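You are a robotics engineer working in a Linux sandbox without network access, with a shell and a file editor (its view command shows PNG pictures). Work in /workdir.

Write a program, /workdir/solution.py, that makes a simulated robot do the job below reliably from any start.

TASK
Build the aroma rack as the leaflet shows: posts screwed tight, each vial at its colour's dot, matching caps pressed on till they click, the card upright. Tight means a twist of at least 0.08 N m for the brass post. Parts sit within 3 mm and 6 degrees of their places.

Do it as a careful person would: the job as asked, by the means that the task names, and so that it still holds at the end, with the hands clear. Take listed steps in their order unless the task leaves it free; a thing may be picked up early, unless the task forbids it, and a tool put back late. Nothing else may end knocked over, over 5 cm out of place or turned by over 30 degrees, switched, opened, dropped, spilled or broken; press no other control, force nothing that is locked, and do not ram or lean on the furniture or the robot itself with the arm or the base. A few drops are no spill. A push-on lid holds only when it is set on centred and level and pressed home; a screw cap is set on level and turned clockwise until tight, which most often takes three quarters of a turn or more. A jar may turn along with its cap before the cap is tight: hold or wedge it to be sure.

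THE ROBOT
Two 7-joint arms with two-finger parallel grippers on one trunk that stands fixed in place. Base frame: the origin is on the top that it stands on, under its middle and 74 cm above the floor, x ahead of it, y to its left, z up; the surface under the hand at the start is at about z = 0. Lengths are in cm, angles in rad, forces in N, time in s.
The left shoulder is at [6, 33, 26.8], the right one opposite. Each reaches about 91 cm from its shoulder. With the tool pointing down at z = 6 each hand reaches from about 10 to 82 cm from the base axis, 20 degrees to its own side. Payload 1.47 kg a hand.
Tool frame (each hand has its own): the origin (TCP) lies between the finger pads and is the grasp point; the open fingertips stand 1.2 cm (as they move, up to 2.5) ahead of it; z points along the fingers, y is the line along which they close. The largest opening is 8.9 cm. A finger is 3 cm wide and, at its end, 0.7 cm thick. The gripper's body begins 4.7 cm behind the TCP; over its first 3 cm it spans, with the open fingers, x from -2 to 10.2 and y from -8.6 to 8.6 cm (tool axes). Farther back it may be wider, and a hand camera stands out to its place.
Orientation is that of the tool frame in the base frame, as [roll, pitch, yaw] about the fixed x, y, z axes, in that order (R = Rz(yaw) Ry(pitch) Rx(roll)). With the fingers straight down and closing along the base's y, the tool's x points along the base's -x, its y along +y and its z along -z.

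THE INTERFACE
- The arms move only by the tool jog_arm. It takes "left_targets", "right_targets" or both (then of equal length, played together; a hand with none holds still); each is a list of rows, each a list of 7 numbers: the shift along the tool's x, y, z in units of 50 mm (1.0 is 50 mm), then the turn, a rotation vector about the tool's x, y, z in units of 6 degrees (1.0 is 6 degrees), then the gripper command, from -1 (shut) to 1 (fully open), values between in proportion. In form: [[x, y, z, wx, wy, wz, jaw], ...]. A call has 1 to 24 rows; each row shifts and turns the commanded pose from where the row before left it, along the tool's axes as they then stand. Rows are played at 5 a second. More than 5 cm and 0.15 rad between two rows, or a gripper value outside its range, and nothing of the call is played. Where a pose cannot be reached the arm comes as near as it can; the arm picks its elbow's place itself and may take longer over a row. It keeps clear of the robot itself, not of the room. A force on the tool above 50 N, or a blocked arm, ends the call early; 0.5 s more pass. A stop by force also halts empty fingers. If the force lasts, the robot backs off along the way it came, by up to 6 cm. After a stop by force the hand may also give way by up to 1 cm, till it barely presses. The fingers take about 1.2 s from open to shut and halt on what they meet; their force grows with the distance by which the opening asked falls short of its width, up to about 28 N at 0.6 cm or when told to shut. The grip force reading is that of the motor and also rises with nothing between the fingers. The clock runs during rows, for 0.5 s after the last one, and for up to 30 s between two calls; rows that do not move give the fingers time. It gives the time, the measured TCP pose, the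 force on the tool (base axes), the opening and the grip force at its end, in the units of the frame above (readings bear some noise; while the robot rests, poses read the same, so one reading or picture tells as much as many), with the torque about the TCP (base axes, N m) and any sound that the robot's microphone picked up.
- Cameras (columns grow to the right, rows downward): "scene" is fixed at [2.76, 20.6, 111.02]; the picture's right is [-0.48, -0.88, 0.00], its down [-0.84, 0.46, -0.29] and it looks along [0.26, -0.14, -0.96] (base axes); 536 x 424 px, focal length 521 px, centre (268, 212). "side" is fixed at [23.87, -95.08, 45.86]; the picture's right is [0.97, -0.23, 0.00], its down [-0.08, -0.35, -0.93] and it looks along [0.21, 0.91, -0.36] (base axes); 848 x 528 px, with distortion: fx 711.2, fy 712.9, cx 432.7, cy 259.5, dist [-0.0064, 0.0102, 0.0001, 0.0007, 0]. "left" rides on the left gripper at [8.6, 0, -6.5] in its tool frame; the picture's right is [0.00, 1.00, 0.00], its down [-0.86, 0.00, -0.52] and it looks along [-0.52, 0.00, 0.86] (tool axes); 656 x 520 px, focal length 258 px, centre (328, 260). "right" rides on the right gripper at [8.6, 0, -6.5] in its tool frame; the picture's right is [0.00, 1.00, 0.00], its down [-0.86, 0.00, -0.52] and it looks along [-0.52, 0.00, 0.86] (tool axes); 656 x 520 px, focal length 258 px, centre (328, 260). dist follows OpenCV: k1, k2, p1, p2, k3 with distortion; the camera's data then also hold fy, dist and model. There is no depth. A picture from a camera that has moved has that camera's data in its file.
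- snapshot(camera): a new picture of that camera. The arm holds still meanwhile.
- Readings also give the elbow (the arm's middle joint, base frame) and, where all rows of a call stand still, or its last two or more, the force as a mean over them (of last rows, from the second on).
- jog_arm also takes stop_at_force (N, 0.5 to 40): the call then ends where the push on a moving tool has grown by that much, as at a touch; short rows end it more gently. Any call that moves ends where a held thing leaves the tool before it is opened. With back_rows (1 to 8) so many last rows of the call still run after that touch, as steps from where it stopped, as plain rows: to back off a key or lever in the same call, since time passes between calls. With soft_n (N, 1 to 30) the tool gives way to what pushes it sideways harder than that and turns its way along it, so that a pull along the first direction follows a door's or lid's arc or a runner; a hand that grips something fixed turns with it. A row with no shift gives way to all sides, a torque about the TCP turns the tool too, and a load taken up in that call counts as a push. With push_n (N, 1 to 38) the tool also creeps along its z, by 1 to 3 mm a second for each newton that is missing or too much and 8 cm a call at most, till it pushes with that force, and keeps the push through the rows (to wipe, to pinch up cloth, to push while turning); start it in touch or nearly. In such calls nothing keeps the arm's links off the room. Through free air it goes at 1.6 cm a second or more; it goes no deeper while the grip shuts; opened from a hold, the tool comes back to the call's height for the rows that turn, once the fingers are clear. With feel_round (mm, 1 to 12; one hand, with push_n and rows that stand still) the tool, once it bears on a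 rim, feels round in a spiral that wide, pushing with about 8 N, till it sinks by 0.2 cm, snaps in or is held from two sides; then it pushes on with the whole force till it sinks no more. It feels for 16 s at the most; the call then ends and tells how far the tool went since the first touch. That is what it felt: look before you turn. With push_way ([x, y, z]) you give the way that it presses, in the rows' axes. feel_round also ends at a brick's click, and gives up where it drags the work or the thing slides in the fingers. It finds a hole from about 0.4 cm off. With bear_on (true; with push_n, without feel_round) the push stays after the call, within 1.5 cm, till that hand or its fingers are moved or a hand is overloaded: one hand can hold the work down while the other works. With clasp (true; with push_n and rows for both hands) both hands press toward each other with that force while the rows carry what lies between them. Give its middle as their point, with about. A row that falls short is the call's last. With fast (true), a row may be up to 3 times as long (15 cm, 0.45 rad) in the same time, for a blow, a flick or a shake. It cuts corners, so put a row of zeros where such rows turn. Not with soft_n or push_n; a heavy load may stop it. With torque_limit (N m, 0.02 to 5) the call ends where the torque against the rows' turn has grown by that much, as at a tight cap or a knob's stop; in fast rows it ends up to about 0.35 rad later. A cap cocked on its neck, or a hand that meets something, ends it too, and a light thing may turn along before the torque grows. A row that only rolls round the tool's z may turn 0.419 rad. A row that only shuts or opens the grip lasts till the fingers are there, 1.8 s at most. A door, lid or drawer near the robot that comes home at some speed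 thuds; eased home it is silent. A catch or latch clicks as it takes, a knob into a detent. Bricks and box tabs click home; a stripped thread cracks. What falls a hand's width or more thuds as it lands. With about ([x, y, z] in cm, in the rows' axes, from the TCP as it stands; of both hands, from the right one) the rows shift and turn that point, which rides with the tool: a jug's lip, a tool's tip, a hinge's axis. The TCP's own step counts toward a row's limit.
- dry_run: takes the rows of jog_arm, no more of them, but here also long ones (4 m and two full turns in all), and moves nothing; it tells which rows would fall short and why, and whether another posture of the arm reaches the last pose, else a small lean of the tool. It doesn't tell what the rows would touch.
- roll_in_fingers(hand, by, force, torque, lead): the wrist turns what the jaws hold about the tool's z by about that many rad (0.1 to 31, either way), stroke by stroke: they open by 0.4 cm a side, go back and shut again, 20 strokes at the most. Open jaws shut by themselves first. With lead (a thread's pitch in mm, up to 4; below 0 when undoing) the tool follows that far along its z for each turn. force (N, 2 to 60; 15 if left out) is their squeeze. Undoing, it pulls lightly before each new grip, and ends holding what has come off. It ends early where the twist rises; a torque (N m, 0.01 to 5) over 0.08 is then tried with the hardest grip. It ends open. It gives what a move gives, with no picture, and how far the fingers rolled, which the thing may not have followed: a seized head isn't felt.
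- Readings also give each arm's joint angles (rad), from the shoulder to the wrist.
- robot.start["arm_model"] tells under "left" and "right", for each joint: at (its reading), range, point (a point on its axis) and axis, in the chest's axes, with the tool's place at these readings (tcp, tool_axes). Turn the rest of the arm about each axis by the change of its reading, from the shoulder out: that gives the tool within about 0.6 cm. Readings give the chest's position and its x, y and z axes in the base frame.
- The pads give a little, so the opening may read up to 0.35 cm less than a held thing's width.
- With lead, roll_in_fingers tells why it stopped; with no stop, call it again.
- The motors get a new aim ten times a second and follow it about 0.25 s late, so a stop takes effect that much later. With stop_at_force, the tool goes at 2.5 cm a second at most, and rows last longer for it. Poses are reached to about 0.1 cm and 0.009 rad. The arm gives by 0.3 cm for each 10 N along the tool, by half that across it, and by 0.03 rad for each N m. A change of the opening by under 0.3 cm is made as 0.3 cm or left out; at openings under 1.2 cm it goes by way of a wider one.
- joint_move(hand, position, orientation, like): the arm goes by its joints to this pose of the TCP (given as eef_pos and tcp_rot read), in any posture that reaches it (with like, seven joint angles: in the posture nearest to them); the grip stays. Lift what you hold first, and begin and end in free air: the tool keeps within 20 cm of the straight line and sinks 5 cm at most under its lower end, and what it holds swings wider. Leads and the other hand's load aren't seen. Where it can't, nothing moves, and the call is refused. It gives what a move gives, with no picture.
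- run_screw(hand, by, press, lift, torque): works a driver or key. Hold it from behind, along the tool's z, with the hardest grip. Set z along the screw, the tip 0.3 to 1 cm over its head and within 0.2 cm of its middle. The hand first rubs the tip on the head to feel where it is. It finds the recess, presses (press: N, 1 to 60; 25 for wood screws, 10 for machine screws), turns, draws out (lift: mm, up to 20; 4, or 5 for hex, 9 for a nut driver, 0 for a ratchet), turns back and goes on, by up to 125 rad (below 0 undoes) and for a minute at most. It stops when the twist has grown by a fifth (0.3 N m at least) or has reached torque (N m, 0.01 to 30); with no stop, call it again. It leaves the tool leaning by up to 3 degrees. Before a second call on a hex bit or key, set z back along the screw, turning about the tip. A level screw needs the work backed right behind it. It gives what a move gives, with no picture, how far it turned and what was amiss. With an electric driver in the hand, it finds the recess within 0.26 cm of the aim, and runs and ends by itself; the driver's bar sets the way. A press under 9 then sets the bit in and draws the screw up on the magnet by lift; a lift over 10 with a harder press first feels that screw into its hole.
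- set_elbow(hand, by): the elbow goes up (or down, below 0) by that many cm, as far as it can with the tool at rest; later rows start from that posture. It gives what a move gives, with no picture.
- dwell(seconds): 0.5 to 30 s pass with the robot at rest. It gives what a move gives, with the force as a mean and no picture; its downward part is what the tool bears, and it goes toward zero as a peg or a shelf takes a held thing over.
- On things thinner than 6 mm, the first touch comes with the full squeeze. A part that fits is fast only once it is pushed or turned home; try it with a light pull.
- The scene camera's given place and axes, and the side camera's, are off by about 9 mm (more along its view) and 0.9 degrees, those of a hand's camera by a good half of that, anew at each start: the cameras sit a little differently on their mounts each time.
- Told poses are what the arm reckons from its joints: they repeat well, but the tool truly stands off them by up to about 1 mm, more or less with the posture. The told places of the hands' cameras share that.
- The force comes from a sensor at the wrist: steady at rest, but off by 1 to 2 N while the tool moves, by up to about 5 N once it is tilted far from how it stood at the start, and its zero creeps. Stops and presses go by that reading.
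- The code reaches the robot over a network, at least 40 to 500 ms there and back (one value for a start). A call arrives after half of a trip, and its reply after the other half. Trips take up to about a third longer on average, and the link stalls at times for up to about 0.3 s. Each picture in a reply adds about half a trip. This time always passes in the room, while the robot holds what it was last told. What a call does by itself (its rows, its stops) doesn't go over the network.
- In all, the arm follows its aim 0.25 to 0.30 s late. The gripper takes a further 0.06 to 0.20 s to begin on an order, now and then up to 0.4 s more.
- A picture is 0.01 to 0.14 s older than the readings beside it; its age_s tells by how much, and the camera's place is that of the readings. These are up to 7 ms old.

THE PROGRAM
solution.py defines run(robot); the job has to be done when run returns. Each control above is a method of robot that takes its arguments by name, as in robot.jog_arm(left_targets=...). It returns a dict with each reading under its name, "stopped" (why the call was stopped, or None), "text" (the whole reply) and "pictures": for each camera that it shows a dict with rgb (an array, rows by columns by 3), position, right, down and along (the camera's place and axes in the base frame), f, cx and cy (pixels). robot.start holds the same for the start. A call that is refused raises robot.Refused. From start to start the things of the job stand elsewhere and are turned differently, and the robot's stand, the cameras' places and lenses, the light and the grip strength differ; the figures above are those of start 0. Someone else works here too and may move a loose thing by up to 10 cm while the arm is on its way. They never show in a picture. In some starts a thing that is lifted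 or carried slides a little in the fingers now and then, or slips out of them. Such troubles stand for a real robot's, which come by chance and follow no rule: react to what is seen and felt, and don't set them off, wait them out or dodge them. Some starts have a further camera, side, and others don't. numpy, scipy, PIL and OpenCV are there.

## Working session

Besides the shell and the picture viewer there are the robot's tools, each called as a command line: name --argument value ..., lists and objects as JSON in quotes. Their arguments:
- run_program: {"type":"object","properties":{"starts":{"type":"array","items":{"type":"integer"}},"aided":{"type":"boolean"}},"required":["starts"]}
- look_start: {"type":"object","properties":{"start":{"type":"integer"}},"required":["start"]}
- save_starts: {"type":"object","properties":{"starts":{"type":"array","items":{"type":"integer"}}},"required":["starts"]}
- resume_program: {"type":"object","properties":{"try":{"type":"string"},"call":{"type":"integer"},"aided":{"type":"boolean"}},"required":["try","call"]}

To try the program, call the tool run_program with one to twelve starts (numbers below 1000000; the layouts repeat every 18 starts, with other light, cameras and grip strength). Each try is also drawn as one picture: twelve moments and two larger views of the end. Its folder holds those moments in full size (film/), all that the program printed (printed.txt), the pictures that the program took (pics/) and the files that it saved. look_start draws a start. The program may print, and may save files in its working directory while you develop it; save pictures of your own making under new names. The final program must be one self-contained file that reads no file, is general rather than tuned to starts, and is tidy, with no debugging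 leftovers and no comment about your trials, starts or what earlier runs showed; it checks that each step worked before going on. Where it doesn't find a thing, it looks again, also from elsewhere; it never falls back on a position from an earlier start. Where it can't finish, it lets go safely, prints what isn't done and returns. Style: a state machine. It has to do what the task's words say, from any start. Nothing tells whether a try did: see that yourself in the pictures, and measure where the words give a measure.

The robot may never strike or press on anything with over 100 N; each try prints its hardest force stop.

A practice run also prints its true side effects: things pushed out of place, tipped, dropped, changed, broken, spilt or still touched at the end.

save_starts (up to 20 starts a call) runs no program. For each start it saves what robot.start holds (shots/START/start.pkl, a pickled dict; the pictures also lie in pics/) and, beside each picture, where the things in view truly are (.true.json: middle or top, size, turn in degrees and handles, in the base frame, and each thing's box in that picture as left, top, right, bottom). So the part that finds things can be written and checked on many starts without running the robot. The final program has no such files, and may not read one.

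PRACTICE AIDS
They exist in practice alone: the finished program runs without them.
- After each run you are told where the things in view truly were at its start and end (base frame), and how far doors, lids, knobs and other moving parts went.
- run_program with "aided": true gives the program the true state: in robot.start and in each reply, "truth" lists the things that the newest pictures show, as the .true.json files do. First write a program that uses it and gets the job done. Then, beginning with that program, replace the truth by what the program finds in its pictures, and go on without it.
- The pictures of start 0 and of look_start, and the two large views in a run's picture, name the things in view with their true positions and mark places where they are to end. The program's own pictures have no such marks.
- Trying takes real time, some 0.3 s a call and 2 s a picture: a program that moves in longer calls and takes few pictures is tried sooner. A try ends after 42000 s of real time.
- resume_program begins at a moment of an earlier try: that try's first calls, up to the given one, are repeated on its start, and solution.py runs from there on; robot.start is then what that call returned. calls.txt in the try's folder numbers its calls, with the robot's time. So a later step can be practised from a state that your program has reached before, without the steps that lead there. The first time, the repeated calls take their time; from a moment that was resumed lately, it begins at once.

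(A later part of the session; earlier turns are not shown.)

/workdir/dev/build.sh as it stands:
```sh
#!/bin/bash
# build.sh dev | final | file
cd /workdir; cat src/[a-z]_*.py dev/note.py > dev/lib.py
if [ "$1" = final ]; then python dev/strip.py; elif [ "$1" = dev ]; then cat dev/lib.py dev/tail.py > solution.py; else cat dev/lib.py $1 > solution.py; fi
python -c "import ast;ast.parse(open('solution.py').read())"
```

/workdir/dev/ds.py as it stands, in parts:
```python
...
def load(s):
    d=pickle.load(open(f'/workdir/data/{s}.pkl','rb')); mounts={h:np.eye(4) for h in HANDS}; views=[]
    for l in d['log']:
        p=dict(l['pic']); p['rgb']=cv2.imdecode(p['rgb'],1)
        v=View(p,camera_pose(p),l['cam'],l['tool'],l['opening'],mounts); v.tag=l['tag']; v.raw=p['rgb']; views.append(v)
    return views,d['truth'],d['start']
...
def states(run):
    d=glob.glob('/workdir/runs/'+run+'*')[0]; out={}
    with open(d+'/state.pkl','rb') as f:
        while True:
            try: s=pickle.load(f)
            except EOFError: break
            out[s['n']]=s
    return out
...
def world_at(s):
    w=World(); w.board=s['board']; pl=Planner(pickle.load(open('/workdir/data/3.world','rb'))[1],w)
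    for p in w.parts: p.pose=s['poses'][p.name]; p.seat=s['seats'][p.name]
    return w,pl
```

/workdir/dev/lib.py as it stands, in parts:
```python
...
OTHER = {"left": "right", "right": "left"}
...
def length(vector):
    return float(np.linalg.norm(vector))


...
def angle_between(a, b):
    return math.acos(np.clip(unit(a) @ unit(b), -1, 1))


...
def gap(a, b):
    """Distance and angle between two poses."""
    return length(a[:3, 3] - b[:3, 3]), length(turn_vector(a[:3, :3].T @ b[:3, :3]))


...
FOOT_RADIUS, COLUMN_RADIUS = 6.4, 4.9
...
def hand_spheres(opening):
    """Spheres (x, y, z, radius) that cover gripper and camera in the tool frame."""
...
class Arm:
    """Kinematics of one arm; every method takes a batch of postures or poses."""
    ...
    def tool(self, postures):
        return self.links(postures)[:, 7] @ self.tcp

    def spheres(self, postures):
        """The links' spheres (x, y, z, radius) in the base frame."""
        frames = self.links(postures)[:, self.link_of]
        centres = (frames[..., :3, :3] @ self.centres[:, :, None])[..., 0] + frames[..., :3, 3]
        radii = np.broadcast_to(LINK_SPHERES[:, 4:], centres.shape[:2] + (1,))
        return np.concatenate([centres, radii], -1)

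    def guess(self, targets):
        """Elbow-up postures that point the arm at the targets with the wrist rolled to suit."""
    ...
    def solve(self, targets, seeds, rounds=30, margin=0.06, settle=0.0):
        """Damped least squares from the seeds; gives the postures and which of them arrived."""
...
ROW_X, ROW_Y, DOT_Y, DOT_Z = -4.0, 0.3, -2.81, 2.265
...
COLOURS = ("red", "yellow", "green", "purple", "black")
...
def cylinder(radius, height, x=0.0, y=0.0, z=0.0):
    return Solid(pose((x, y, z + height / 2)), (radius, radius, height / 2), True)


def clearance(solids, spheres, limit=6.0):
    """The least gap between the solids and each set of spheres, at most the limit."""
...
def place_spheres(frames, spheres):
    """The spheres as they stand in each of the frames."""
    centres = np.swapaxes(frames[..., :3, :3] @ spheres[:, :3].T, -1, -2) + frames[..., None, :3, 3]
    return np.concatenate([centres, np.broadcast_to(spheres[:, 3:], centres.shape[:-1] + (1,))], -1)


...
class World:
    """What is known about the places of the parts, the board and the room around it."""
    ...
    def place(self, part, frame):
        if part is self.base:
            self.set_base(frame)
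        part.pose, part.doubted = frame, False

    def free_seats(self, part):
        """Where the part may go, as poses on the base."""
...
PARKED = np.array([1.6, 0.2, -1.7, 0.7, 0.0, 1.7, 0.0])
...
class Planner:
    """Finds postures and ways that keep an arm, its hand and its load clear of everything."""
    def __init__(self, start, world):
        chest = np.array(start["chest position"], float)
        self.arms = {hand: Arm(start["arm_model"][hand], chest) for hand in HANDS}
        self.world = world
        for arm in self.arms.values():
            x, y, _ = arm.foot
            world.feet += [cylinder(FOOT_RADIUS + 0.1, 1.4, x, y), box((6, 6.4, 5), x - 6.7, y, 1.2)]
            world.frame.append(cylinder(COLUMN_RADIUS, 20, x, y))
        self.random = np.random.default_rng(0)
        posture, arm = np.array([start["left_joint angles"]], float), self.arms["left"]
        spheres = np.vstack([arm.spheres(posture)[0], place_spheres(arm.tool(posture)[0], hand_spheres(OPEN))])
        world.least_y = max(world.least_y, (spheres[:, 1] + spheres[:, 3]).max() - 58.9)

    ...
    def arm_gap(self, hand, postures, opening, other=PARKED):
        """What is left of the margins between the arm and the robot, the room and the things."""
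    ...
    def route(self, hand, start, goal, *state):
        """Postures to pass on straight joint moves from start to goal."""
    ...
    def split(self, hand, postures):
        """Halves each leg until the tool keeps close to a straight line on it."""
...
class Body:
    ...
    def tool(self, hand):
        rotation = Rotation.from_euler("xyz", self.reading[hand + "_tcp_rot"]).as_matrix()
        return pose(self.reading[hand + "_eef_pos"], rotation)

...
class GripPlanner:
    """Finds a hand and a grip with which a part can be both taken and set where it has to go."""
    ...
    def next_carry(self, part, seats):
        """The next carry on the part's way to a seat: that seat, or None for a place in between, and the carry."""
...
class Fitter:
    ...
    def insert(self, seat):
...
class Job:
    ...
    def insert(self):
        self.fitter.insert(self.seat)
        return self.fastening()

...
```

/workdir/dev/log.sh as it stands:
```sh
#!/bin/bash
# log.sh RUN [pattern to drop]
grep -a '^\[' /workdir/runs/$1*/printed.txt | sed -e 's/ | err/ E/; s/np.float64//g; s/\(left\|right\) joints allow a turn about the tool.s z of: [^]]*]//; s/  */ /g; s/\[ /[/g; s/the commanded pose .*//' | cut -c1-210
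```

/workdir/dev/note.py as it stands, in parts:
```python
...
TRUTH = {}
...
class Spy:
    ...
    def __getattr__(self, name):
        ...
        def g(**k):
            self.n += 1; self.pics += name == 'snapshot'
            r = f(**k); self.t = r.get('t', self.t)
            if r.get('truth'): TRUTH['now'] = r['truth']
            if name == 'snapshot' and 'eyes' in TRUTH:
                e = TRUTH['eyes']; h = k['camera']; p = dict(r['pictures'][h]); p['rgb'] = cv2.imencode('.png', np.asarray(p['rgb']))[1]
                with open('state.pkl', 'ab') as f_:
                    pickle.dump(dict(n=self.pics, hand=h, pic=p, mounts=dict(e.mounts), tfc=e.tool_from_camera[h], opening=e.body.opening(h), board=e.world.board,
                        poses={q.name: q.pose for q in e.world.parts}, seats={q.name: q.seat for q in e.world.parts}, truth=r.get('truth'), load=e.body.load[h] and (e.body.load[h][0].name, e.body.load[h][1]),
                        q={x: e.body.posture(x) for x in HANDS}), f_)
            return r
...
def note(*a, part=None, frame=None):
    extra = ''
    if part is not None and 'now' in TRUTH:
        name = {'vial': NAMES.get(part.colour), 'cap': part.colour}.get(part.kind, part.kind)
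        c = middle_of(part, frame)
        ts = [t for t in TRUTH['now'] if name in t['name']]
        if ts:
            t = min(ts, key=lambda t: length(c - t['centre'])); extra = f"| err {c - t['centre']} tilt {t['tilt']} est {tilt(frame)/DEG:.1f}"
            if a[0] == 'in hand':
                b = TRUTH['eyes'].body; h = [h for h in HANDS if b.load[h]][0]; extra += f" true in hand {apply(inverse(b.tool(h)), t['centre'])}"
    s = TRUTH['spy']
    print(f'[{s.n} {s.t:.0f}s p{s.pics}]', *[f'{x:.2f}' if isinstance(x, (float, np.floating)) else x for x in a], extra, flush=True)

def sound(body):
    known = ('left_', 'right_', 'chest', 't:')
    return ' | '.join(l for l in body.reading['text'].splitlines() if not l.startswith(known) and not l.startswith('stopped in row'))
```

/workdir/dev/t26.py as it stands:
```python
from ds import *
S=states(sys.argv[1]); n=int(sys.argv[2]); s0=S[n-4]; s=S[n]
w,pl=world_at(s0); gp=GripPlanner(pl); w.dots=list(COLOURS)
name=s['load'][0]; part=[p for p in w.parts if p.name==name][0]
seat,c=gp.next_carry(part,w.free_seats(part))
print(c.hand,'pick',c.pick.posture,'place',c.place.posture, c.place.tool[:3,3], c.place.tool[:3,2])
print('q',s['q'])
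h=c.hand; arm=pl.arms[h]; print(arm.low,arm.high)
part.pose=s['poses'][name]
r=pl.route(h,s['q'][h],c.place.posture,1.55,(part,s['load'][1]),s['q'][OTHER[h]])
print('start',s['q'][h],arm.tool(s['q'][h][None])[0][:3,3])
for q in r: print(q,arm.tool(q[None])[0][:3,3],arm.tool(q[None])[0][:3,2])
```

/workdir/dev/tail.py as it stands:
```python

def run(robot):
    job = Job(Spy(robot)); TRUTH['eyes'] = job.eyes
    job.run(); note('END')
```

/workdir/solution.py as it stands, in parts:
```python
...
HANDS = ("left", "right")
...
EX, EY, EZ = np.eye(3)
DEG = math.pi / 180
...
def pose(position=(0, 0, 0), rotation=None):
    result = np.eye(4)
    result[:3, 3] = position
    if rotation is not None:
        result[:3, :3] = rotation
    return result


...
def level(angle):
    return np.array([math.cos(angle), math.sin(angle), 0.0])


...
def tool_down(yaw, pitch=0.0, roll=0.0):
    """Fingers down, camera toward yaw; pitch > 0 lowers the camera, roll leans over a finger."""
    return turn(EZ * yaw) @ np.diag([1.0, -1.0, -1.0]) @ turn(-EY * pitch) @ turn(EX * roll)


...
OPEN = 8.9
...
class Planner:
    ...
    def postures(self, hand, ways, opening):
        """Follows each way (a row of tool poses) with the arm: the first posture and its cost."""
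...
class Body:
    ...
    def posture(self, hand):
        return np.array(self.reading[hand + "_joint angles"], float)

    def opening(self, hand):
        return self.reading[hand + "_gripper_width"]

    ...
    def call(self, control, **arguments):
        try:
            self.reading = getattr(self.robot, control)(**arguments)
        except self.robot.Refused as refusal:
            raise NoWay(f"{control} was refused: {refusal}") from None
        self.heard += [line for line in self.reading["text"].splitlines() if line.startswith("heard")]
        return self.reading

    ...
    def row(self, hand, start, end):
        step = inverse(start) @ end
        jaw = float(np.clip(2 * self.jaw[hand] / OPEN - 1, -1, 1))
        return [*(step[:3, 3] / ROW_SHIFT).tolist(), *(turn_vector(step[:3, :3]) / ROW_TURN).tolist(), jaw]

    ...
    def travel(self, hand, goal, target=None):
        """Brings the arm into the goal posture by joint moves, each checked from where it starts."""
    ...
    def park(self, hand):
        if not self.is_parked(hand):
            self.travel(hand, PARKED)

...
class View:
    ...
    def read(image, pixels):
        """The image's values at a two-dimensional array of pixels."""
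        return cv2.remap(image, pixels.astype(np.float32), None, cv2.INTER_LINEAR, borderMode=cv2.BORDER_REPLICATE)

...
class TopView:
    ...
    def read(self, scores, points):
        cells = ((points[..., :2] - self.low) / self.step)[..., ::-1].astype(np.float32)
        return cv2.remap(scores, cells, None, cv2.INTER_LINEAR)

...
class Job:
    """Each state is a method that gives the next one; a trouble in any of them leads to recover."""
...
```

```bash
cd /workdir/dev; python t26.py 021_start361 44; python t26.py 021_start365 30;python t26.py 021_start366 35; ./log.sh 021_start369 | grep refus | head -3; ./log.sh 021_start368 | grep -B3 refus | head -12;  ./log.sh 021_start370 | grep -B2 refus | head -12
```

```text
left pick [ 0.91  0.17  0.    2.26 -0.58  0.86 -1.03] place [ 1.27  0.77  0.    1.57 -0.94  1.58  2.45] [39.63 -8.34  4.3 ] [ 0.65  0.63 -0.42]
q {'left': array([ 0.87,  0.17,  0.04,  2.26, -0.6 ,  0.87, -1.01]), 'right': array([ 1.64,  0.18, -1.69,  0.71, -0.04,  1.7 ,  0.02])}
[-3.05 -2.02 -3.05 -0.05 -3.05 -1.66 -3.05] [3.05 2.06 3.05 3.16 3.05 3.11 3.05]
start [ 0.87  0.17  0.04  2.26 -0.6   0.87 -1.01] [38.78  2.94  9.9 ]
[ 1.27  0.77  0.    1.57 -0.94  1.58  2.45] [39.63 -8.34 10.3 ] [ 0.65  0.63 -0.42]
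left pick [1.28 0.76 0.01 1.42 0.46 0.72 2.  ] place [ 0.64  1.03  0.    1.12  0.82  1.81 -2.4 ] [ 36.83 -13.16   3.5 ] [-0.88 -0.23 -0.42]
q {'left': array([1.26, 0.76, 0.03, 1.42, 0.46, 0.72, 1.98]), 'right': array([ 1.55,  0.19, -1.64,  0.69, -0.02,  1.71,  0.  ])}
[-3.05 -2.02 -3.05 -0.05 -3.05 -1.66 -3.05] [3.05 2.06 3.05 3.16 3.05 3.11 3.05]
start [1.26 0.76 0.03 1.42 0.46 0.72 1.98] [ 21.11 -36.02  10.05]
[ 1.28  0.62 -0.02  1.25  0.4   1.01  2.11] [ 21.11 -36.02  24.05] [-0.22 -0.36 -0.91]
[ 0.64  1.03  0.    1.12  0.82  1.81 -2.4 ] [ 36.83 -13.16   9.5 ] [-0.88 -0.23 -0.42]
left pick [1.22 0.75 0.01 1.4  0.49 0.86 1.73] place [ 0.67  0.86  0.    1.41  1.01  1.54 -2.34] [ 35.88 -17.54   4.3 ] [-0.78 -0.47 -0.42]
q {'left': array([1.21, 0.75, 0.01, 1.41, 0.52, 0.86, 1.7 ]), 'right': array([ 1.64,  0.18, -1.7 ,  0.71, -0.04,  1.7 ,  0.01])}
[-3.05 -2.02 -3.05 -0.05 -3.05 -1.66 -3.05] [3.05 2.06 3.05 3.16 3.05 3.11 3.05]
start [1.21 0.75 0.01 1.41 0.52 0.86 1.7 ] [ 22.99 -33.45  10.02]
[ 1.22  0.68 -0.01  1.36  0.49  0.97  1.75] [ 22.99 -33.45  16.02] [-0.3  -0.3  -0.91]
[ 0.67  0.86  0.    1.41  1.01  1.54 -2.34] [ 35.88 -17.54  10.3 ] [-0.78 -0.47 -0.42]
[163 378s p47] TROUBLE take joint_move was refused: it found no way there; nothing moved 
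[236 486s p69] TROUBLE set_down joint_move was refused: it found no way there; nothing moved 
[264 529s p77] TROUBLE set_down joint_move was refused: it found no way there; nothing moved 
[355 828s p101] confirm base 0.76 [0.03 0.01 0. ] E [-0.03 0.04 -0.54] tilt 0 est 0.2
[355 828s p101] verify 0.76 [-0.05 0.03 -0.03] E [0.01 -0.02 -0.01] tilt 0 est 0.2
[355 828s p101] PLAN purple vial seat right 0.79 0.00 0.77 6.00 
[356 828s p101] TROUBLE take joint_move was refused: it found no way there; nothing moved 
[356 828s p101] PLAN purple vial seat right 0.79 0.00 0.77 6.00 
[357 828s p101] TROUBLE take joint_move was refused: it found no way there; nothing moved 
[357 828s p101] PLAN purple vial seat right 0.79 0.00 0.77 6.00 
[358 828s p101] TROUBLE take joint_move was refused: it found no way there; nothing moved 
[358 828s p101] PLAN purple vial seat right 0.80 0.00 0.78 6.00 
[359 828s p101] TROUBLE take joint_move was refused: it found no way there; nothing moved 
[359 828s p101] PLAN purple vial seat right 0.80 0.00 0.78 6.00 
[360 828s p101] TROUBLE take joint_move was refused: it found no way there; nothing moved 
[107 188s p32] confirm post 1 0.80 [-0. -0. -0.] E [-0.09 0.15 0.04] tilt 90 est 90.6
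[107 188s p32] PLAN post 1 [[-0. 0. 1. ]
[110 194s p32] TROUBLE take joint_move was refused: it found no way there; nothing moved 
--
[404 874s p117] verify 0.75 [-0.02 0. 0.05] E [-0.1 -0.01 0.07] tilt 0 est 0.1
[404 874s p117] PLAN purple vial seat right 0.83 0.00 0.82 6.00 
[407 880s p117] TROUBLE take joint_move was refused: it found no way there; nothing moved 
[407 880s p117] PLAN purple vial seat right 0.83 0.00 0.82 6.00 
[408 880s p117] TROUBLE take joint_move was refused: it found no way there; nothing moved 
[408 880s p117] PLAN purple vial seat right 0.84 0.00 0.82 6.00 
[409 880s p117] TROUBLE take joint_move was refused: it found no way there; nothing moved 
[409 880s p117] PLAN purple vial seat right 0.84 0.00 0.82 6.00 
```

```bash
cd /workdir/dev; cat > t27.py <<'E'
from ds import *
S=states(sys.argv[1]); n=int(sys.argv[2]); s=S[n]; name=sys.argv[3]
w,pl=world_at(s); gp=GripPlanner(pl)
# dots from later seats
last=S[max(S)]; dots=[None]*5
for c in COLOURS:
    st=last['seats'][c+' vial']
    if st is not None: dots[int(round((st[0,3]-ROW_X)/4.4))+2]=c
rest=[c for c in COLOURS if c not in dots]; w.dots=[d or rest.pop() for d in dots]
part=[p for p in w.parts if p.name==name][0]
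if s['load']: pass
seat,c=gp.next_carry(part,w.free_seats(part))
print(c.hand,'pick',c.pick.posture,c.pick.tool[:3,3],'place',c.place.posture, c.place.tool[:3,3], c.place.tool[:3,2])
print('q',s['q'])
h=c.hand; arm=pl.arms[h]; o=OTHER[h]
if pl.arms[o].tool(s['q'][o][None])[0][2,3]<55:
    print('park',o); 
    for q in [s['q'][o]]+pl.route(o,s['q'][o],PARKED,8.9,None,s['q'][h]): print(q,pl.arms[o].tool(q[None])[0][:3,3])
r=pl.route(h,s['q'][h],c.pick.posture,8.9,None,PARKED)
print('start',s['q'][h],arm.tool(s['q'][h][None])[0][:3,3])
for q in r: print(q,arm.tool(q[None])[0][:3,3],arm.tool(q[None])[0][:3,2])
E
python t27.py 021_start368 101 "purple vial"; python t27.py 021_start370 117 "purple vial"; python t27.py 021_start370 32 "post 1"; ./log.sh 021_start368 | tail -40 | grep -v PLAN | cut -c1-150
```

```text
right pick [1.39 0.86 0.   0.96 0.   1.32 1.91] [18.22 34.23 10.46] place [ 1.22 -0.29 -0.    2.3   0.    1.13  2.26] [19.27  3.04 11.64] [-0. -0. -1.]
q {'left': array([ 1.53,  0.2 , -1.62,  0.68, -0.01,  1.71,  0.01]), 'right': array([ 1.11, -0.44,  0.05,  2.43,  0.03,  1.16,  0.1 ])}
start [ 1.11 -0.44  0.05  2.43  0.03  1.16  0.1 ] [19.09 -1.3  24.04]
[1.39 0.86 0.   0.96 0.   1.32 1.91] [18.22 34.23 16.46] [-0.  0. -1.]
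right pick [ 1.39  0.86 -0.    0.95 -0.    1.33  0.35] [18.14 34.19 10.46] place [ 1.03 -0.23 -0.    2.25  0.    1.12 -0.71] [26.64  1.65 11.65] [-0.  0. -1.]
q {'left': array([ 0.85, -0.41,  0.03,  2.41,  0.01,  1.15, -0.52]), 'right': array([ 1.57,  0.19, -1.66,  0.69, -0.01,  1.71,  0.01])}
park left
[ 0.85 -0.41  0.03  2.41  0.01  1.15 -0.52] [28.14  5.83 24.02]
[ 1.6  0.2 -1.7  0.7  0.   1.7  0. ] [49.17 27.85 74.39]
start [ 1.57  0.19 -1.66  0.69 -0.01  1.71  0.01] [ 49.13 -27.83  74.37]
[ 1.48  0.53 -0.83  0.82 -0.01  1.52  0.18] [45.91 15.05 50.83] [ 0.54  0.02 -0.84]
[ 1.39  0.86 -0.    0.95 -0.    1.33  0.35] [18.14 34.19 16.46] [ 0. -0. -1.]
left pick [ 1.17  1.16  0.71  0.72 -0.68  1.85 -0.08] [ 17.84 -25.98   4.02] place [ 0.62  0.54 -0.    1.78  1.14  1.39 -2.32] [ 36.27 -14.17   4.3 ] [-0.64 -0.64 -0.42]
q {'left': array([1.32, 0.58, 0.  , 1.59, 0.29, 1.05, 1.16]), 'right': array([ 1.62,  0.18, -1.69,  0.7 , -0.04,  1.7 ,  0.01])}
start [1.32 0.58 0.   1.59 0.29 1.05 1.16] [ 15.68 -25.36  10.67]
[ 1.18  0.62 -0.04  1.18  0.26  1.46  1.1 ] [ 25.68 -25.36  22.67] [-0.26  0.   -0.97]
[ 1.16  1.    0.44  0.6  -0.52  1.98 -0.32] [ 26.51 -23.03  21.27] [ 0.07  0.4  -0.91]
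[ 1.17  1.16  0.71  0.72 -0.68  1.85 -0.08] [ 17.84 -25.98  10.02] [ 0.05  0.42 -0.9 ]
[512 1087s p143] confirm base 0.79 [0.02 0.02 0. ] E [-0.03 -0.02 -0.54] tilt 0 est 0.3
[512 1087s p143] vial top 0.71 [-0.05 -0.13 0. ] E [-0.05 -0.15 0.02] tilt 0 est 0.3
[512 1087s p143] verify 0.84 [0.04 0.13 0.08] E [0.02 -0.01 0.15] tilt 0 est 0.3
[513 1087s p143] TROUBLE take joint_move was refused: it found no way there; nothing moved 
[514 1087s p143] TROUBLE take joint_move was refused: it found no way there; nothing moved 
[517 1094s p144] confirm black cap 0.93 [-0.01 -0.01 0. ] E [-0.03 0.05 0.04] tilt 0 est 0.5
[519 1099s p144] touched [-0.02 0.02 2.64] left hand out of reach, approached as far as the arm can: row 2 (row 2: the arm would meet the robot's body
[519 1099s p144] TROUBLE take the black cap could not be reached 
[529 1115s p146] confirm black cap 0.93 [0.01 -0.01 0. ] E [-0.01 0.04 0.04] tilt 0 est 0.5
[530 1115s p146] TROUBLE take joint_move was refused: it found no way there; nothing moved 
[533 1120s p147] confirm black cap 0.90 [0. -0.05 0. ] E [-0.01 -0. 0.04] tilt 0 est 0.5
[535 1124s p147] touched [-0.01 0.02 4.89] left hand out of reach, approached as far as the arm can: row 1 (row 1: the arm would meet the robot's body
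[535 1124s p147] TROUBLE take the black cap could not be reached 
[544 1137s p149] confirm black cap 0.88 [0.01 0.03 0. ] E [-0. 0.03 0.04] tilt 0 est 0.5
[545 1137s p149] TROUBLE take joint_move was refused: it found no way there; nothing moved 
[547 1140s p149] TROUBLE take joint_move was refused: it found no way there; nothing moved 
[548 1140s p149] TROUBLE take joint_move was refused: it found no way there; nothing moved 
[549 1140s p149] TROUBLE take joint_move was refused: it found no way there; nothing moved 
[551 1144s p149] TROUBLE take joint_move was refused: it found no way there; nothing moved 
[554 1152s p150] confirm black cap 0.90 [0. -0.04 0. ] E [-0. -0.01 0.04] tilt 0 est 0.5
[556 1156s p150] touched [0.04 0.05 4.91] left hand out of reach, approached as far as the arm can: row 1 (row 1: the arm would meet the robot's body;
[556 1156s p150] TROUBLE take the black cap could not be reached 
[565 1169s p152] confirm black cap 0.87 [-0.02 0.04 0. ] E [-0.02 0.04 0.05] tilt 0 est 0.5
[566 1169s p152] TROUBLE take joint_move was refused: it found no way there; nothing moved 
[566 1169s p152] TROUBLE take the left arm has no free way 
[566 1169s p152] TROUBLE choose the black cap could not be fitted 
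[568 1176s p152] END 
```

```bash
cd /workdir/dev; python - <<'E'
s=open('note.py').read()
s=s.replace("""            r = f(**k); self.t = r.get('t', self.t)
""","""            try: r = f(**k)
            except self.Refused as e:
                if name == 'joint_move':
                    b = TRUTH['eyes'].body
                    note('REFUSED', k['hand'], 'from', b.posture(k['hand']), 'like', np.array(k['like']), 'at', np.array(k['position']), 'other', b.posture(OTHER[k['hand']]), b.opening(k['hand']))
                raise
            self.t = r.get('t', self.t)
""")
s=s.replace("""    print(f'[{s.n} {s.t:.0f}s p{s.pics}]', *[f'{x:.2f}' if isinstance(x, (float, np.floating)) else x for x in a], extra, flush=True)""",
"""    with open('log.txt', 'a') as f_:
        print(' '.join(str(y) for y in [f'[{s.n} {s.t:.0f}s p{s.pics}]', *[f'{x:.2f}' if isinstance(x, (float, np.floating)) else x for x in a], extra]).replace('\\n', ''), file=f_)""")
open('note.py','w').write(s)
s=open('log.sh').read()
s=s.replace("grep -a '^\\[' /workdir/runs/$1*/printed.txt","cat /workdir/runs/$1*/printed.txt /workdir/runs/$1*/log.txt 2>/dev/null | grep -a '^\\['")
open('log.sh','w').write(s)
E
cat log.sh
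cat > p7.py <<'E'

def run(robot):
    job = Job(Spy(robot)); TRUTH['eyes'] = job.eyes; body = job.body; pl = body.planner
    out = []
    for hand, side in (('left', 1), ('right', -1)):
        body.park(OTHER[hand])
        arm = pl.arms[hand]
        for yaw0 in (0, 120, -120):
            t = pose((34, -8 * side, 32), tool_down(yaw0 * DEG))
            q, c = pl.postures(hand, t[None, None], OPEN)
            try: body.travel(hand, q[0], t)
            except Trouble as e: note('T', e); continue
            for foot in (OTHER[hand], hand):
                col = pl.arms[foot].foot
                for z in (4, 16, 30):
                    for dy in (-40, 0, 40):
                        for b in (0, 45, 90):
                            if foot == hand and (z == 30 or hand == 'right'): continue
                            if hand == 'right' and dy: continue
                            d = level(b * DEG * (-np.sign(col[1])))
                            R = tool_down((yaw0 + dy) * DEG)
                            ps = [body.aim[hand], pose(col + 27 * d + 30 * EZ + 6 * EX, R)] + [pose(col + r * d + z * EZ, R) for r in np.linspace(27, 7, 21)]
                            rows = [body.row(hand, a, b_) for a, b_ in zip(ps, ps[1:])]
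                            try: r = robot.dry_run(**{hand + '_targets': rows}); txt = r['text']
                            except robot.Refused as e: txt = 'REF ' + str(e)
                            out.append(dict(hand=hand, foot=foot, z=z, yaw=yaw0 + dy, b=b, poses=ps, text=txt, q={h: body.posture(h) for h in HANDS}))
        pickle.dump(out, open('dry.pkl', 'wb'))
    hand = 'right'; arm = pl.arms[hand]
    t = pose((40, -8, 32), tool_down(0)); q = pl.postures(hand, t[None, None], OPEN)[0][0]
    for a in (0, -1.4, 1.4, -1.55, 1.65, 0, -1.8, 1.8, 0, -2.3, 2.3, 0, -2.8, 0.2, -2.8, 0.6, 0):
        g = q.copy(); g[6] = a; tool = arm.tool(g[None])[0]
        try:
            r = body.call('joint_move', hand=hand, position=tool[:3, 3].tolist(), orientation=Rotation.from_matrix(tool[:3, :3]).as_euler('xyz').tolist(), like=g.tolist())
            note('ok', a, body.posture(hand), sound(body))
        except Trouble as e: note('no', a, e)
E
cd ..; cp solution.py dev/sol_021.py; dev/build.sh dev/p7.py
```

```text
#!/bin/bash
# log.sh RUN [pattern to drop]
cat /workdir/runs/$1*/printed.txt /workdir/runs/$1*/log.txt 2>/dev/null | grep -a '^\[' | sed -e 's/ | err/ E/; s/np.float64//g; s/\(left\|right\) joints allow a turn about the tool.s z of: [^]]*]//; s/  */ /g; s/\[ /[/g; s/the commanded pose .*//' | cut -c1-210
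```

run_program --starts '[0]' --aided true

```text
start 0: the program ran to its end; ended at 157 s after 187 calls; force stops 0; side effects: none; picture: runs/022_start0/film.png
truly, at the start (base frame, cm): aroma rack base middle [22.7, 6.3, 2.6], turned 86.0 degrees; holed rail middle [43.6, 14.7, 1.4], turned 56.0 degrees; cherry vial middle [32.0, 32.9, 5.8], turned -91.0 degrees; lemon vial middle [29.2, 39.9, 5.8], turned -91.0 degrees; mint vial middle [39.0, 32.7, 5.8], turned -91.0 degrees; violet vial middle [22.2, 40.1, 5.8], turned -91.0 degrees; pepper vial middle [36.2, 39.8, 5.8], turned -91.0 degrees; key card middle [43.0, -20.3, 5.4], turned -91.0 degrees; brass post middle [19.1, 32.6, 1.7], turned 119.0 degrees; brass post middle [23.6, -17.0, 3.7], turned -91.0 degrees; red vial cap middle [26.2, -29.2, 1.8], turned 84.0 degrees; yellow vial cap middle [31.0, -19.2, 1.8], turned 133.0 degrees; green vial cap middle [35.4, -26.7, 1.8], turned -6.0 degrees; purple vial cap middle [40.0, -14.9, 1.8], turned 88.0 degrees; black vial cap middle [23.0, -22.4, 1.8], turned 154.0 degrees; beige work board middle [34.1, 7.8, 1.6], turned -91.0 degrees
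truly, at the end (base frame, cm): aroma rack base middle [22.7, 6.3, 2.6], turned 86.0 degrees; holed rail middle [43.6, 14.7, 1.4], turned 56.0 degrees; cherry vial middle [32.0, 32.9, 5.8], turned -91.0 degrees; lemon vial middle [29.2, 39.9, 5.8], turned -91.0 degrees; mint vial middle [39.0, 32.7, 5.8], turned -91.0 degrees; violet vial middle [22.2, 40.1, 5.8], turned -91.0 degrees; pepper vial middle [36.2, 39.8, 5.8], turned -91.0 degrees; key card middle [43.0, -20.3, 5.4], turned -91.0 degrees; brass post middle [19.1, 32.6, 1.7], turned 119.0 degrees; brass post middle [23.6, -17.0, 3.7], turned -91.0 degrees; red vial cap middle [26.2, -29.2, 1.8], turned 84.0 degrees; yellow vial cap middle [31.0, -19.2, 1.8], turned 133.0 degrees; green vial cap middle [35.4, -26.7, 1.8], turned -6.0 degrees; purple vial cap middle [40.0, -14.9, 1.8], turned 88.0 degrees; black vial cap middle [23.0, -22.4, 1.8], turned 154.0 degrees; beige work board middle [34.1, 7.8, 1.6], turned -91.0 degrees
```

```bash
cd /workdir/dev; ./log.sh 022; python - <<'E'
import pickle
o=pickle.load(open('../runs/022_start0/dry.pkl','rb')); print(len(o))
for x in o[:3]+o[30:32]: print(x['hand'],x['foot'],x['z'],x['yaw'],x['b'],x['text'][:900]); print()
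E
```

```text
[9 93s p0] ok 0 [0.65 -0.19 -0.02 1.98 -0. 1.35 0. ] 
[10 96s p0] ok -1.40 [0.65 -0.19 -0.02 1.98 -0. 1.35 -1.4 ] 
[11 100s p0] ok 1.40 [0.61 -0.2 0.03 1.99 0.01 1.35 1.4 ] 
[12 104s p0] ok -1.55 [0.65 -0.19 -0.01 1.98 -0. 1.35 -1.55] 
[13 109s p0] ok 1.65 [0.61 -0.2 0.02 1.99 0. 1.35 1.64] 
[14 112s p0] ok 0 [0.64 -0.2 -0.01 1.99 0. 1.35 -0. ] 
[15 115s p0] ok -1.80 [0.69 -0.19 -0.05 1.98 -0.01 1.35 -1.79] 
[16 120s p0] ok 1.80 [0.54 -0.2 0.09 1.99 0.02 1.35 1.78] 
[17 123s p0] ok 0 [0.66 -0.2 -0.02 1.99 -0. 1.35 0. ] 
[18 127s p0] ok -2.30 [0.67 -0.19 -0.03 1.98 -0.01 1.35 -2.3 ] 
[19 133s p0] ok 2.30 [0.58 -0.2 0.05 1.99 0.01 1.35 2.29] 
[20 137s p0] ok 0 [0.66 -0.19 -0.02 1.98 -0. 1.35 0. ] 
[21 141s p0] ok -2.80 [0.7 -0.19 -0.06 1.98 -0.01 1.35 -2.79] 
[22 146s p0] ok 0.20 [0.6 -0.19 0.03 1.98 0.01 1.35 0.19] 
[23 150s p0] ok -2.80 [0.66 -0.19 -0.02 1.98 -0. 1.35 -2.8 ] 
[24 155s p0] ok 0.60 [0.54 -0.19 0.09 1.98 0.02 1.36 0.58] 
[25 157s p0] ok 0 [0.58 -0.19 0.05 1.98 0.01 1.36 -0.01] 
162
left right 4 -40 0 left hand would fall short: row 1, 2, 17, 18, 19, 20, 21, 22 (row 1: the arm is stretched; short by 8.2 cm and 0.227 rad; no clear posture reaches the last pose from here)

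left right 4 -40 45 left hand would fall short: row 14, 15, 16, 17, 18, 19, 20, 21, 22 (row 14: the arm would meet the robot's body; short by 0.8 cm and 0.0 rad; no clear posture reaches the last pose from here)

left right 4 -40 90 left hand would fall short: row 17, 18, 19, 20, 21, 22 (row 17: the arm would meet the robot's body; short by 1.2 cm and 0.0 rad; no clear posture reaches the last pose from here)

left left 4 0 0 left hand would fall short: row 12, 13, 14, 15, 16, 17, 18, 19, 20, 21, 22 (row 12: joint 4 at its end (1 is at the shoulder); short by 0.5 cm and 0.0 rad; no clear posture reaches the last pose from here)

left left 4 0 45 left hand would fall short: row 10, 13, 14, 15, 16, 17, 18, 19, 20, 21, 22 (row 10: the arm would meet the robot's body; short by 0.4 cm and 0.0 rad; no clear posture reaches the last pose from here)
```

```bash
cd /workdir/dev; python - <<'E'
import pickle,numpy as np
st=pickle.load(open('/workdir/data/3.world','rb'))[1]
def tl(x):
    if isinstance(x,dict): return {k:tl(v) for k,v in x.items()}
    return np.asarray(x).tolist()
open('p8.py','w').write('AM='+repr(tl(st['arm_model']))+'\nCH='+repr(tl(st['chest position']))+'''
def run(robot):
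    arm=Arm(AM['left'],np.array(CH)); q=np.array(robot.start['left_joint angles']); goal=np.array([1.34,0.69,0,1.54,-1.05,1.52,2.28])
    def jm(g):
        tool=arm.tool(g[None])[0]
        try:
            r=robot.joint_move(hand='left', position=tool[:3, 3].tolist(), orientation=Rotation.from_matrix(tool[:3, :3]).as_euler('xyz').tolist(), like=g.tolist())
            print('ok',g,np.array(r['left_joint angles']),tool[:3,3],r['stopped']); return np.array(r['left_joint angles'])
        except robot.Refused as e: print('no',g,tool[:3,3],e)
    for k in range(3):
        for s in (1,0.95,0.9,0.8,0.7,0.6,0.5,0.4,0.3,0.2,0.1):
            r=jm(q+s*(goal-q))
            if r is not None: q=r; break
        if s==1: break
''')
E
cd ..; dev/build.sh dev/p8.py
```

```text
(no output)
```

resume_program --try "021_start363" --call 118 --aided true

```text
start 363: the program ran to its end; ended at 219 s after 5 calls; force stops 0; side effects: aroma post1 is still touched; picture: runs/023_start363/film.png
truly, at the start (base frame, cm): aroma rack base middle [20.4, 2.2, 2.6], turned -90.0 degrees; holed rail middle [33.0, -1.2, 1.4], turned 85.0 degrees; cherry vial middle [28.2, 27.2, 5.8], turned -90.0 degrees; lemon vial middle [25.2, 34.2, 5.8], turned -90.0 degrees; mint vial middle [35.2, 27.2, 5.8], turned -90.0 degrees; violet vial middle [18.2, 34.2, 5.8], turned -90.0 degrees; pepper vial middle [32.2, 34.2, 5.8], turned -90.0 degrees; key card middle [40.2, -25.8, 5.4], turned -90.0 degrees; brass post middle [12.8, 24.7, 1.1], turned -145.0 degrees; brass post middle [21.3, -19.5, 1.7], turned 150.0 degrees; red vial cap middle [25.2, -29.8, 1.8], turned -90.0 degrees; yellow vial cap middle [26.1, -21.6, 1.8], turned -93.0 degrees; green vial cap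 middle [30.4, -33.8, 1.8], turned 11.0 degrees; purple vial cap middle [32.6, -26.1, 1.8], turned -67.0 degrees; black vial cap middle [18.2, -29.8, 1.8], turned -90.0 degrees; beige work board middle [30.7, 2.2, 1.6], turned -90.0 degrees
truly, at the end (base frame, cm): aroma rack base middle [22.7, 4.1, 2.6], turned -90.0 degrees; holed rail middle [33.0, -1.2, 1.4], turned 85.0 degrees; cherry vial middle [28.2, 27.2, 5.8], turned -90.0 degrees; lemon vial middle [25.2, 34.2, 5.8], turned -90.0 degrees; mint vial middle [35.2, 27.2, 5.8], turned -90.0 degrees; violet vial middle [18.2, 34.2, 5.8], turned -90.0 degrees; pepper vial middle [32.2, 34.2, 5.8], turned -90.0 degrees; key card middle [40.2, -25.8, 5.4], turned -90.0 degrees; brass post middle [10.3, 27.2, 0.8], turned -45.0 degrees; brass post middle [41.0, -13.7, 15.6], turned -162.0 degrees; red vial cap middle [25.2, -29.8, 1.8], turned -90.0 degrees; yellow vial cap middle [26.1, -21.6, 1.8], turned -93.0 degrees; green vial cap middle [30.4, -33.8, 1.8], turned 11.0 degrees; purple vial cap middle [32.6, -26.1, 1.8], turned -67.0 degrees; black vial cap middle [18.2, -29.8, 1.8], turned -90.0 degrees; beige work board middle [30.7, 2.2, 1.6], turned -90.0 degrees
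no [ 1.34  0.69  0.    1.54 -1.05  1.52  2.28] [ 38.87 -14.86  16.24] it found no way there; nothing moved
no [ 1.34  0.67  0.    1.57 -1.03  1.46  2.07] [ 38.34 -15.2   15.44] it found no way there; nothing moved
no [ 1.33  0.65  0.    1.61 -1.02  1.41  1.87] [ 37.73 -15.54  14.68] it found no way there; nothing moved
ok [ 1.33  0.61  0.01  1.67 -0.99  1.3   1.46] [ 1.34  0.6  -0.    1.68 -0.99  1.29  1.46] [ 36.34 -16.17  13.28] None
ok [ 1.34  0.69  0.    1.54 -1.05  1.52  2.28] [ 1.35  0.69 -0.01  1.54 -1.04  1.52  2.28] [ 38.87 -14.86  16.24] None
```

```bash
cd /workdir/dev; cat > t28.py <<'E'
from ds import *
w=World(); pl=Planner(pickle.load(open('/workdir/data/3.world','rb'))[1],w); arm=pl.arms['left']
a=np.array([1.29,0.27,0.04,2.21,-0.74,0.41,-1.82]); g=np.array([1.34,0.69,0,1.54,-1.05,1.52,2.28])
cases=[('no',a,g),('no',a,a+.95*(g-a)),('no',a,a+.9*(g-a)),('ok',a,a+.8*(g-a)),
('no',[0.87,0.17,0.04,2.26,-0.6,0.87,-1.01],[1.27,0.77,0,1.57,-0.94,1.58,2.45]),
('no',[1.28,0.62,-0.02,1.25,0.4,1.01,2.11],[0.64,1.03,0,1.12,0.82,1.81,-2.4]),
('no',[1.22,0.68,-0.01,1.36,0.49,0.97,1.75],[0.67,0.86,0,1.41,1.01,1.54,-2.34])]
for r,a,b in cases:
    a=np.array(a);b=np.array(b); sh=np.linspace(0,1,41)[:,None]; T=arm.tool(a+sh*(b-a)); P=T[:,:3,3]
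    hs=place_spheres(T,hand_spheres(1.6)); low=(hs[...,2]-hs[...,3]).min(1)
    up=T[:,2,:3]
    dev=np.array([min(angle_between(u,up[0]),angle_between(u,up[-1])) for u in up]); ends=angle_between(up[0],up[-1])
    d2=np.array([angle_between(u,up[0])+angle_between(u,up[-1]) for u in up])
    print(r,'dq',np.abs(b-a).max().round(2),'off',np.linalg.norm(P-P[0]-sh*(P[-1]-P[0]),axis=1).max().round(1),'sink',(min(P[0,2],P[-1,2])-P[:,2].min()).round(1),'low',low[[0,-1]],low.min().round(1),
      'tiltdev',dev.max().round(2),round(ends,2),d2.max().round(2),'rot',round(gap(T[0],T[-1])[1],2),'maxrot',max(gap(T[0],t)[1] for t in T).__round__(2), 'from0',max(angle_between(u,up[0]) for u in up).__round__(2))
E
python t28.py; sed -n 1,30p /workdir/runs/021_start363/calls.txt >/dev/null; python - <<'E'
import sys; sys.path.insert(0,'/workdir/dev')
from ds import *
import re
w=World(); pl=Planner(pickle.load(open('/workdir/data/3.world','rb'))[1],w)
o=pickle.load(open('../runs/022_start0/dry.pkl','rb'))
for x in o:
    m=re.search(r'row ([0-9, ]+) \(row (\d+): ([^;]*);',x['text'])
    if not m: print(x['hand'],x['foot'],x['z'],x['yaw'],x['b'],x['text'][:80]); continue
    rows=[int(v) for v in m.group(1).split(',')]; k=rows[-1]
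    while k-1 in rows: k-=1
    if int(m.group(2))!=k or 'body' not in m.group(3) or k<4: continue
    col=pl.arms[x['foot']].foot; T=np.array(x['poses'][k-1:k+1]); q,c=pl.arms[x['hand']].solve(T,pl.arms[x['hand']].guess(T),40,0.02,0.3)
    hs=place_spheres(T,hand_spheres(OPEN)); colm=[cylinder(COLUMN_RADIUS,32,col[0],col[1])]
    print(x['hand'][0],x['foot'][0],x['z'],x['yaw'],x['b'],'r',round(length(T[0][:2,3]-col[:2]),1),'handgap',clearance(colm,hs,20)[0].round(1),'armgap',pl.arm_gap(x['hand'],q,OPEN)[0].round(1),c[0], 'wristgap',clearance(colm,pl.arms[x['hand']].spheres(q)[:,pl.arms['left'].link_of>=5],20)[0].round(1))
E
```

```text
no dq 4.1 off 3.2 sink 0.6 low [ 6.93 13.84] 6.1 tiltdev 1.03 1.57 2.11 rot 2.34 maxrot 3.12 from0 1.57
no dq 3.89 off 2.9 sink 0.6 low [ 6.93 12.74] 6.1 tiltdev 0.96 1.51 1.95 rot 2.51 maxrot 3.13 from0 1.51
no dq 3.69 off 2.6 sink 0.6 low [ 6.93 11.74] 6.1 tiltdev 0.89 1.45 1.79 rot 2.69 maxrot 3.12 from0 1.45
ok dq 3.28 off 2.1 sink 0.6 low [ 6.93 10.11] 6.1 tiltdev 0.72 1.28 1.48 rot 3.07 maxrot 3.14 from0 1.28
no dq 3.46 off 1.4 sink 0.5 low [7.01 7.92] 6.2 tiltdev 1.06 1.58 2.16 rot 3.13 maxrot 3.13 from0 1.58
no dq 4.51 off 4.3 sink 0.0 low [21.35  7.16] 6.8 tiltdev 1.03 1.57 2.08 rot 2.62 maxrot 3.14 from0 1.57
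no dq 4.09 off 2.8 sink 0.5 low [13.    8.09] 6.9 tiltdev 1.02 1.56 2.12 rot 2.97 maxrot 3.13 from0 1.56
l r 4 -40 45 r 16.0 handgap 1 armgap 0.7 True wristgap 6
l r 4 -40 90 r 13.0 handgap 2 armgap 1.5 True wristgap 3
l r 4 0 45 r 13.0 handgap 3 armgap 2.2 True wristgap 3
l r 4 40 45 r 13.0 handgap 4 armgap 2.8 True wristgap 3
l l 16 -40 0 r 13.0 handgap 3 armgap 1.8 True wristgap 4
l l 16 -40 45 r 13.0 handgap 4 armgap -6.3 True wristgap 4
l l 16 -40 90 r 12.0 handgap 1 armgap -9.1 True wristgap 3
l l 16 0 0 r 13.0 handgap 4 armgap 3.0 True wristgap 4
l l 16 0 45 r 12.0 handgap 2 armgap -6.6 True wristgap 3
l l 16 0 90 r 15.0 handgap 0 armgap -7.3 True wristgap 4
l l 16 40 0 r 12.0 handgap 2 armgap 1.1 True wristgap 3
l l 16 40 45 r 15.0 handgap 0 armgap -5.3 True wristgap 4
l l 16 40 90 r 12.0 handgap 1 armgap -9.1 True wristgap 3
l r 4 120 45 r 15.0 handgap 1 armgap 0.3 True wristgap 5
l r 16 120 90 r 23.0 handgap 13 armgap -0.1 True wristgap 13
l l 4 80 90 r 21.0 handgap 5 armgap 3.0 False wristgap 4
l l 4 160 0 r 21.0 handgap 5 armgap 3.5 False wristgap 4
l l 4 160 45 r 21.0 handgap 6 armgap 2.7 True wristgap 4
l l 16 80 0 r 15.0 handgap 0 armgap 0.3 True wristgap 4
l l 16 80 45 r 13.0 handgap 1 armgap -6.3 True wristgap 4
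l l 16 80 90 r 17.0 handgap 1 armgap -5.4 True wristgap 5
l l 16 120 0 r 13.0 handgap 1 armgap 0.1 True wristgap 4
l l 16 120 45 r 18.0 handgap 2 armgap -3.2 True wristgap 6
l l 16 160 0 r 16.0 handgap 1 armgap 0.8 True wristgap 5
l l 16 160 45 r 16.0 handgap 1 armgap -4.7 True wristgap 5
l r 4 -160 45 r 16.0 handgap 1 armgap 0.6 True wristgap 6
l r 4 -120 45 r 18.0 handgap 2 armgap 1.7 True wristgap 8
l r 4 -80 45 r 13.0 handgap 1 armgap 0.8 True wristgap 3
l r 4 -80 90 r 17.0 handgap 1 armgap 0.5 True wristgap 7
l l 16 -160 0 r 17.0 handgap 2 armgap 1.2 True wristgap 5
l l 16 -160 45 r 14.0 handgap 1 armgap -5.9 True wristgap 4
l l 16 -120 0 r 13.0 handgap 1 armgap 0.6 True wristgap 4
l l 16 -120 45 r 15.0 handgap 1 armgap -5.3 True wristgap 4
l l 16 -120 90 r 13.0 handgap 3 armgap -8.7 True wristgap 4
l l 16 -80 0 r 15.0 handgap 0 armgap 0.1 True wristgap 4
l l 16 -80 45 r 13.0 handgap 3 armgap -6.3 True wristgap 4
l l 16 -80 90 r 13.0 handgap 4 armgap -8.7 True wristgap 4
r l 4 0 45 r 13.0 handgap 3 armgap 2.2 True wristgap 3
r l 4 120 45 r 18.0 handgap 2 armgap 1.7 True wristgap 8
r l 4 -120 45 r 15.0 handgap 1 armgap 0.3 True wristgap 5
```

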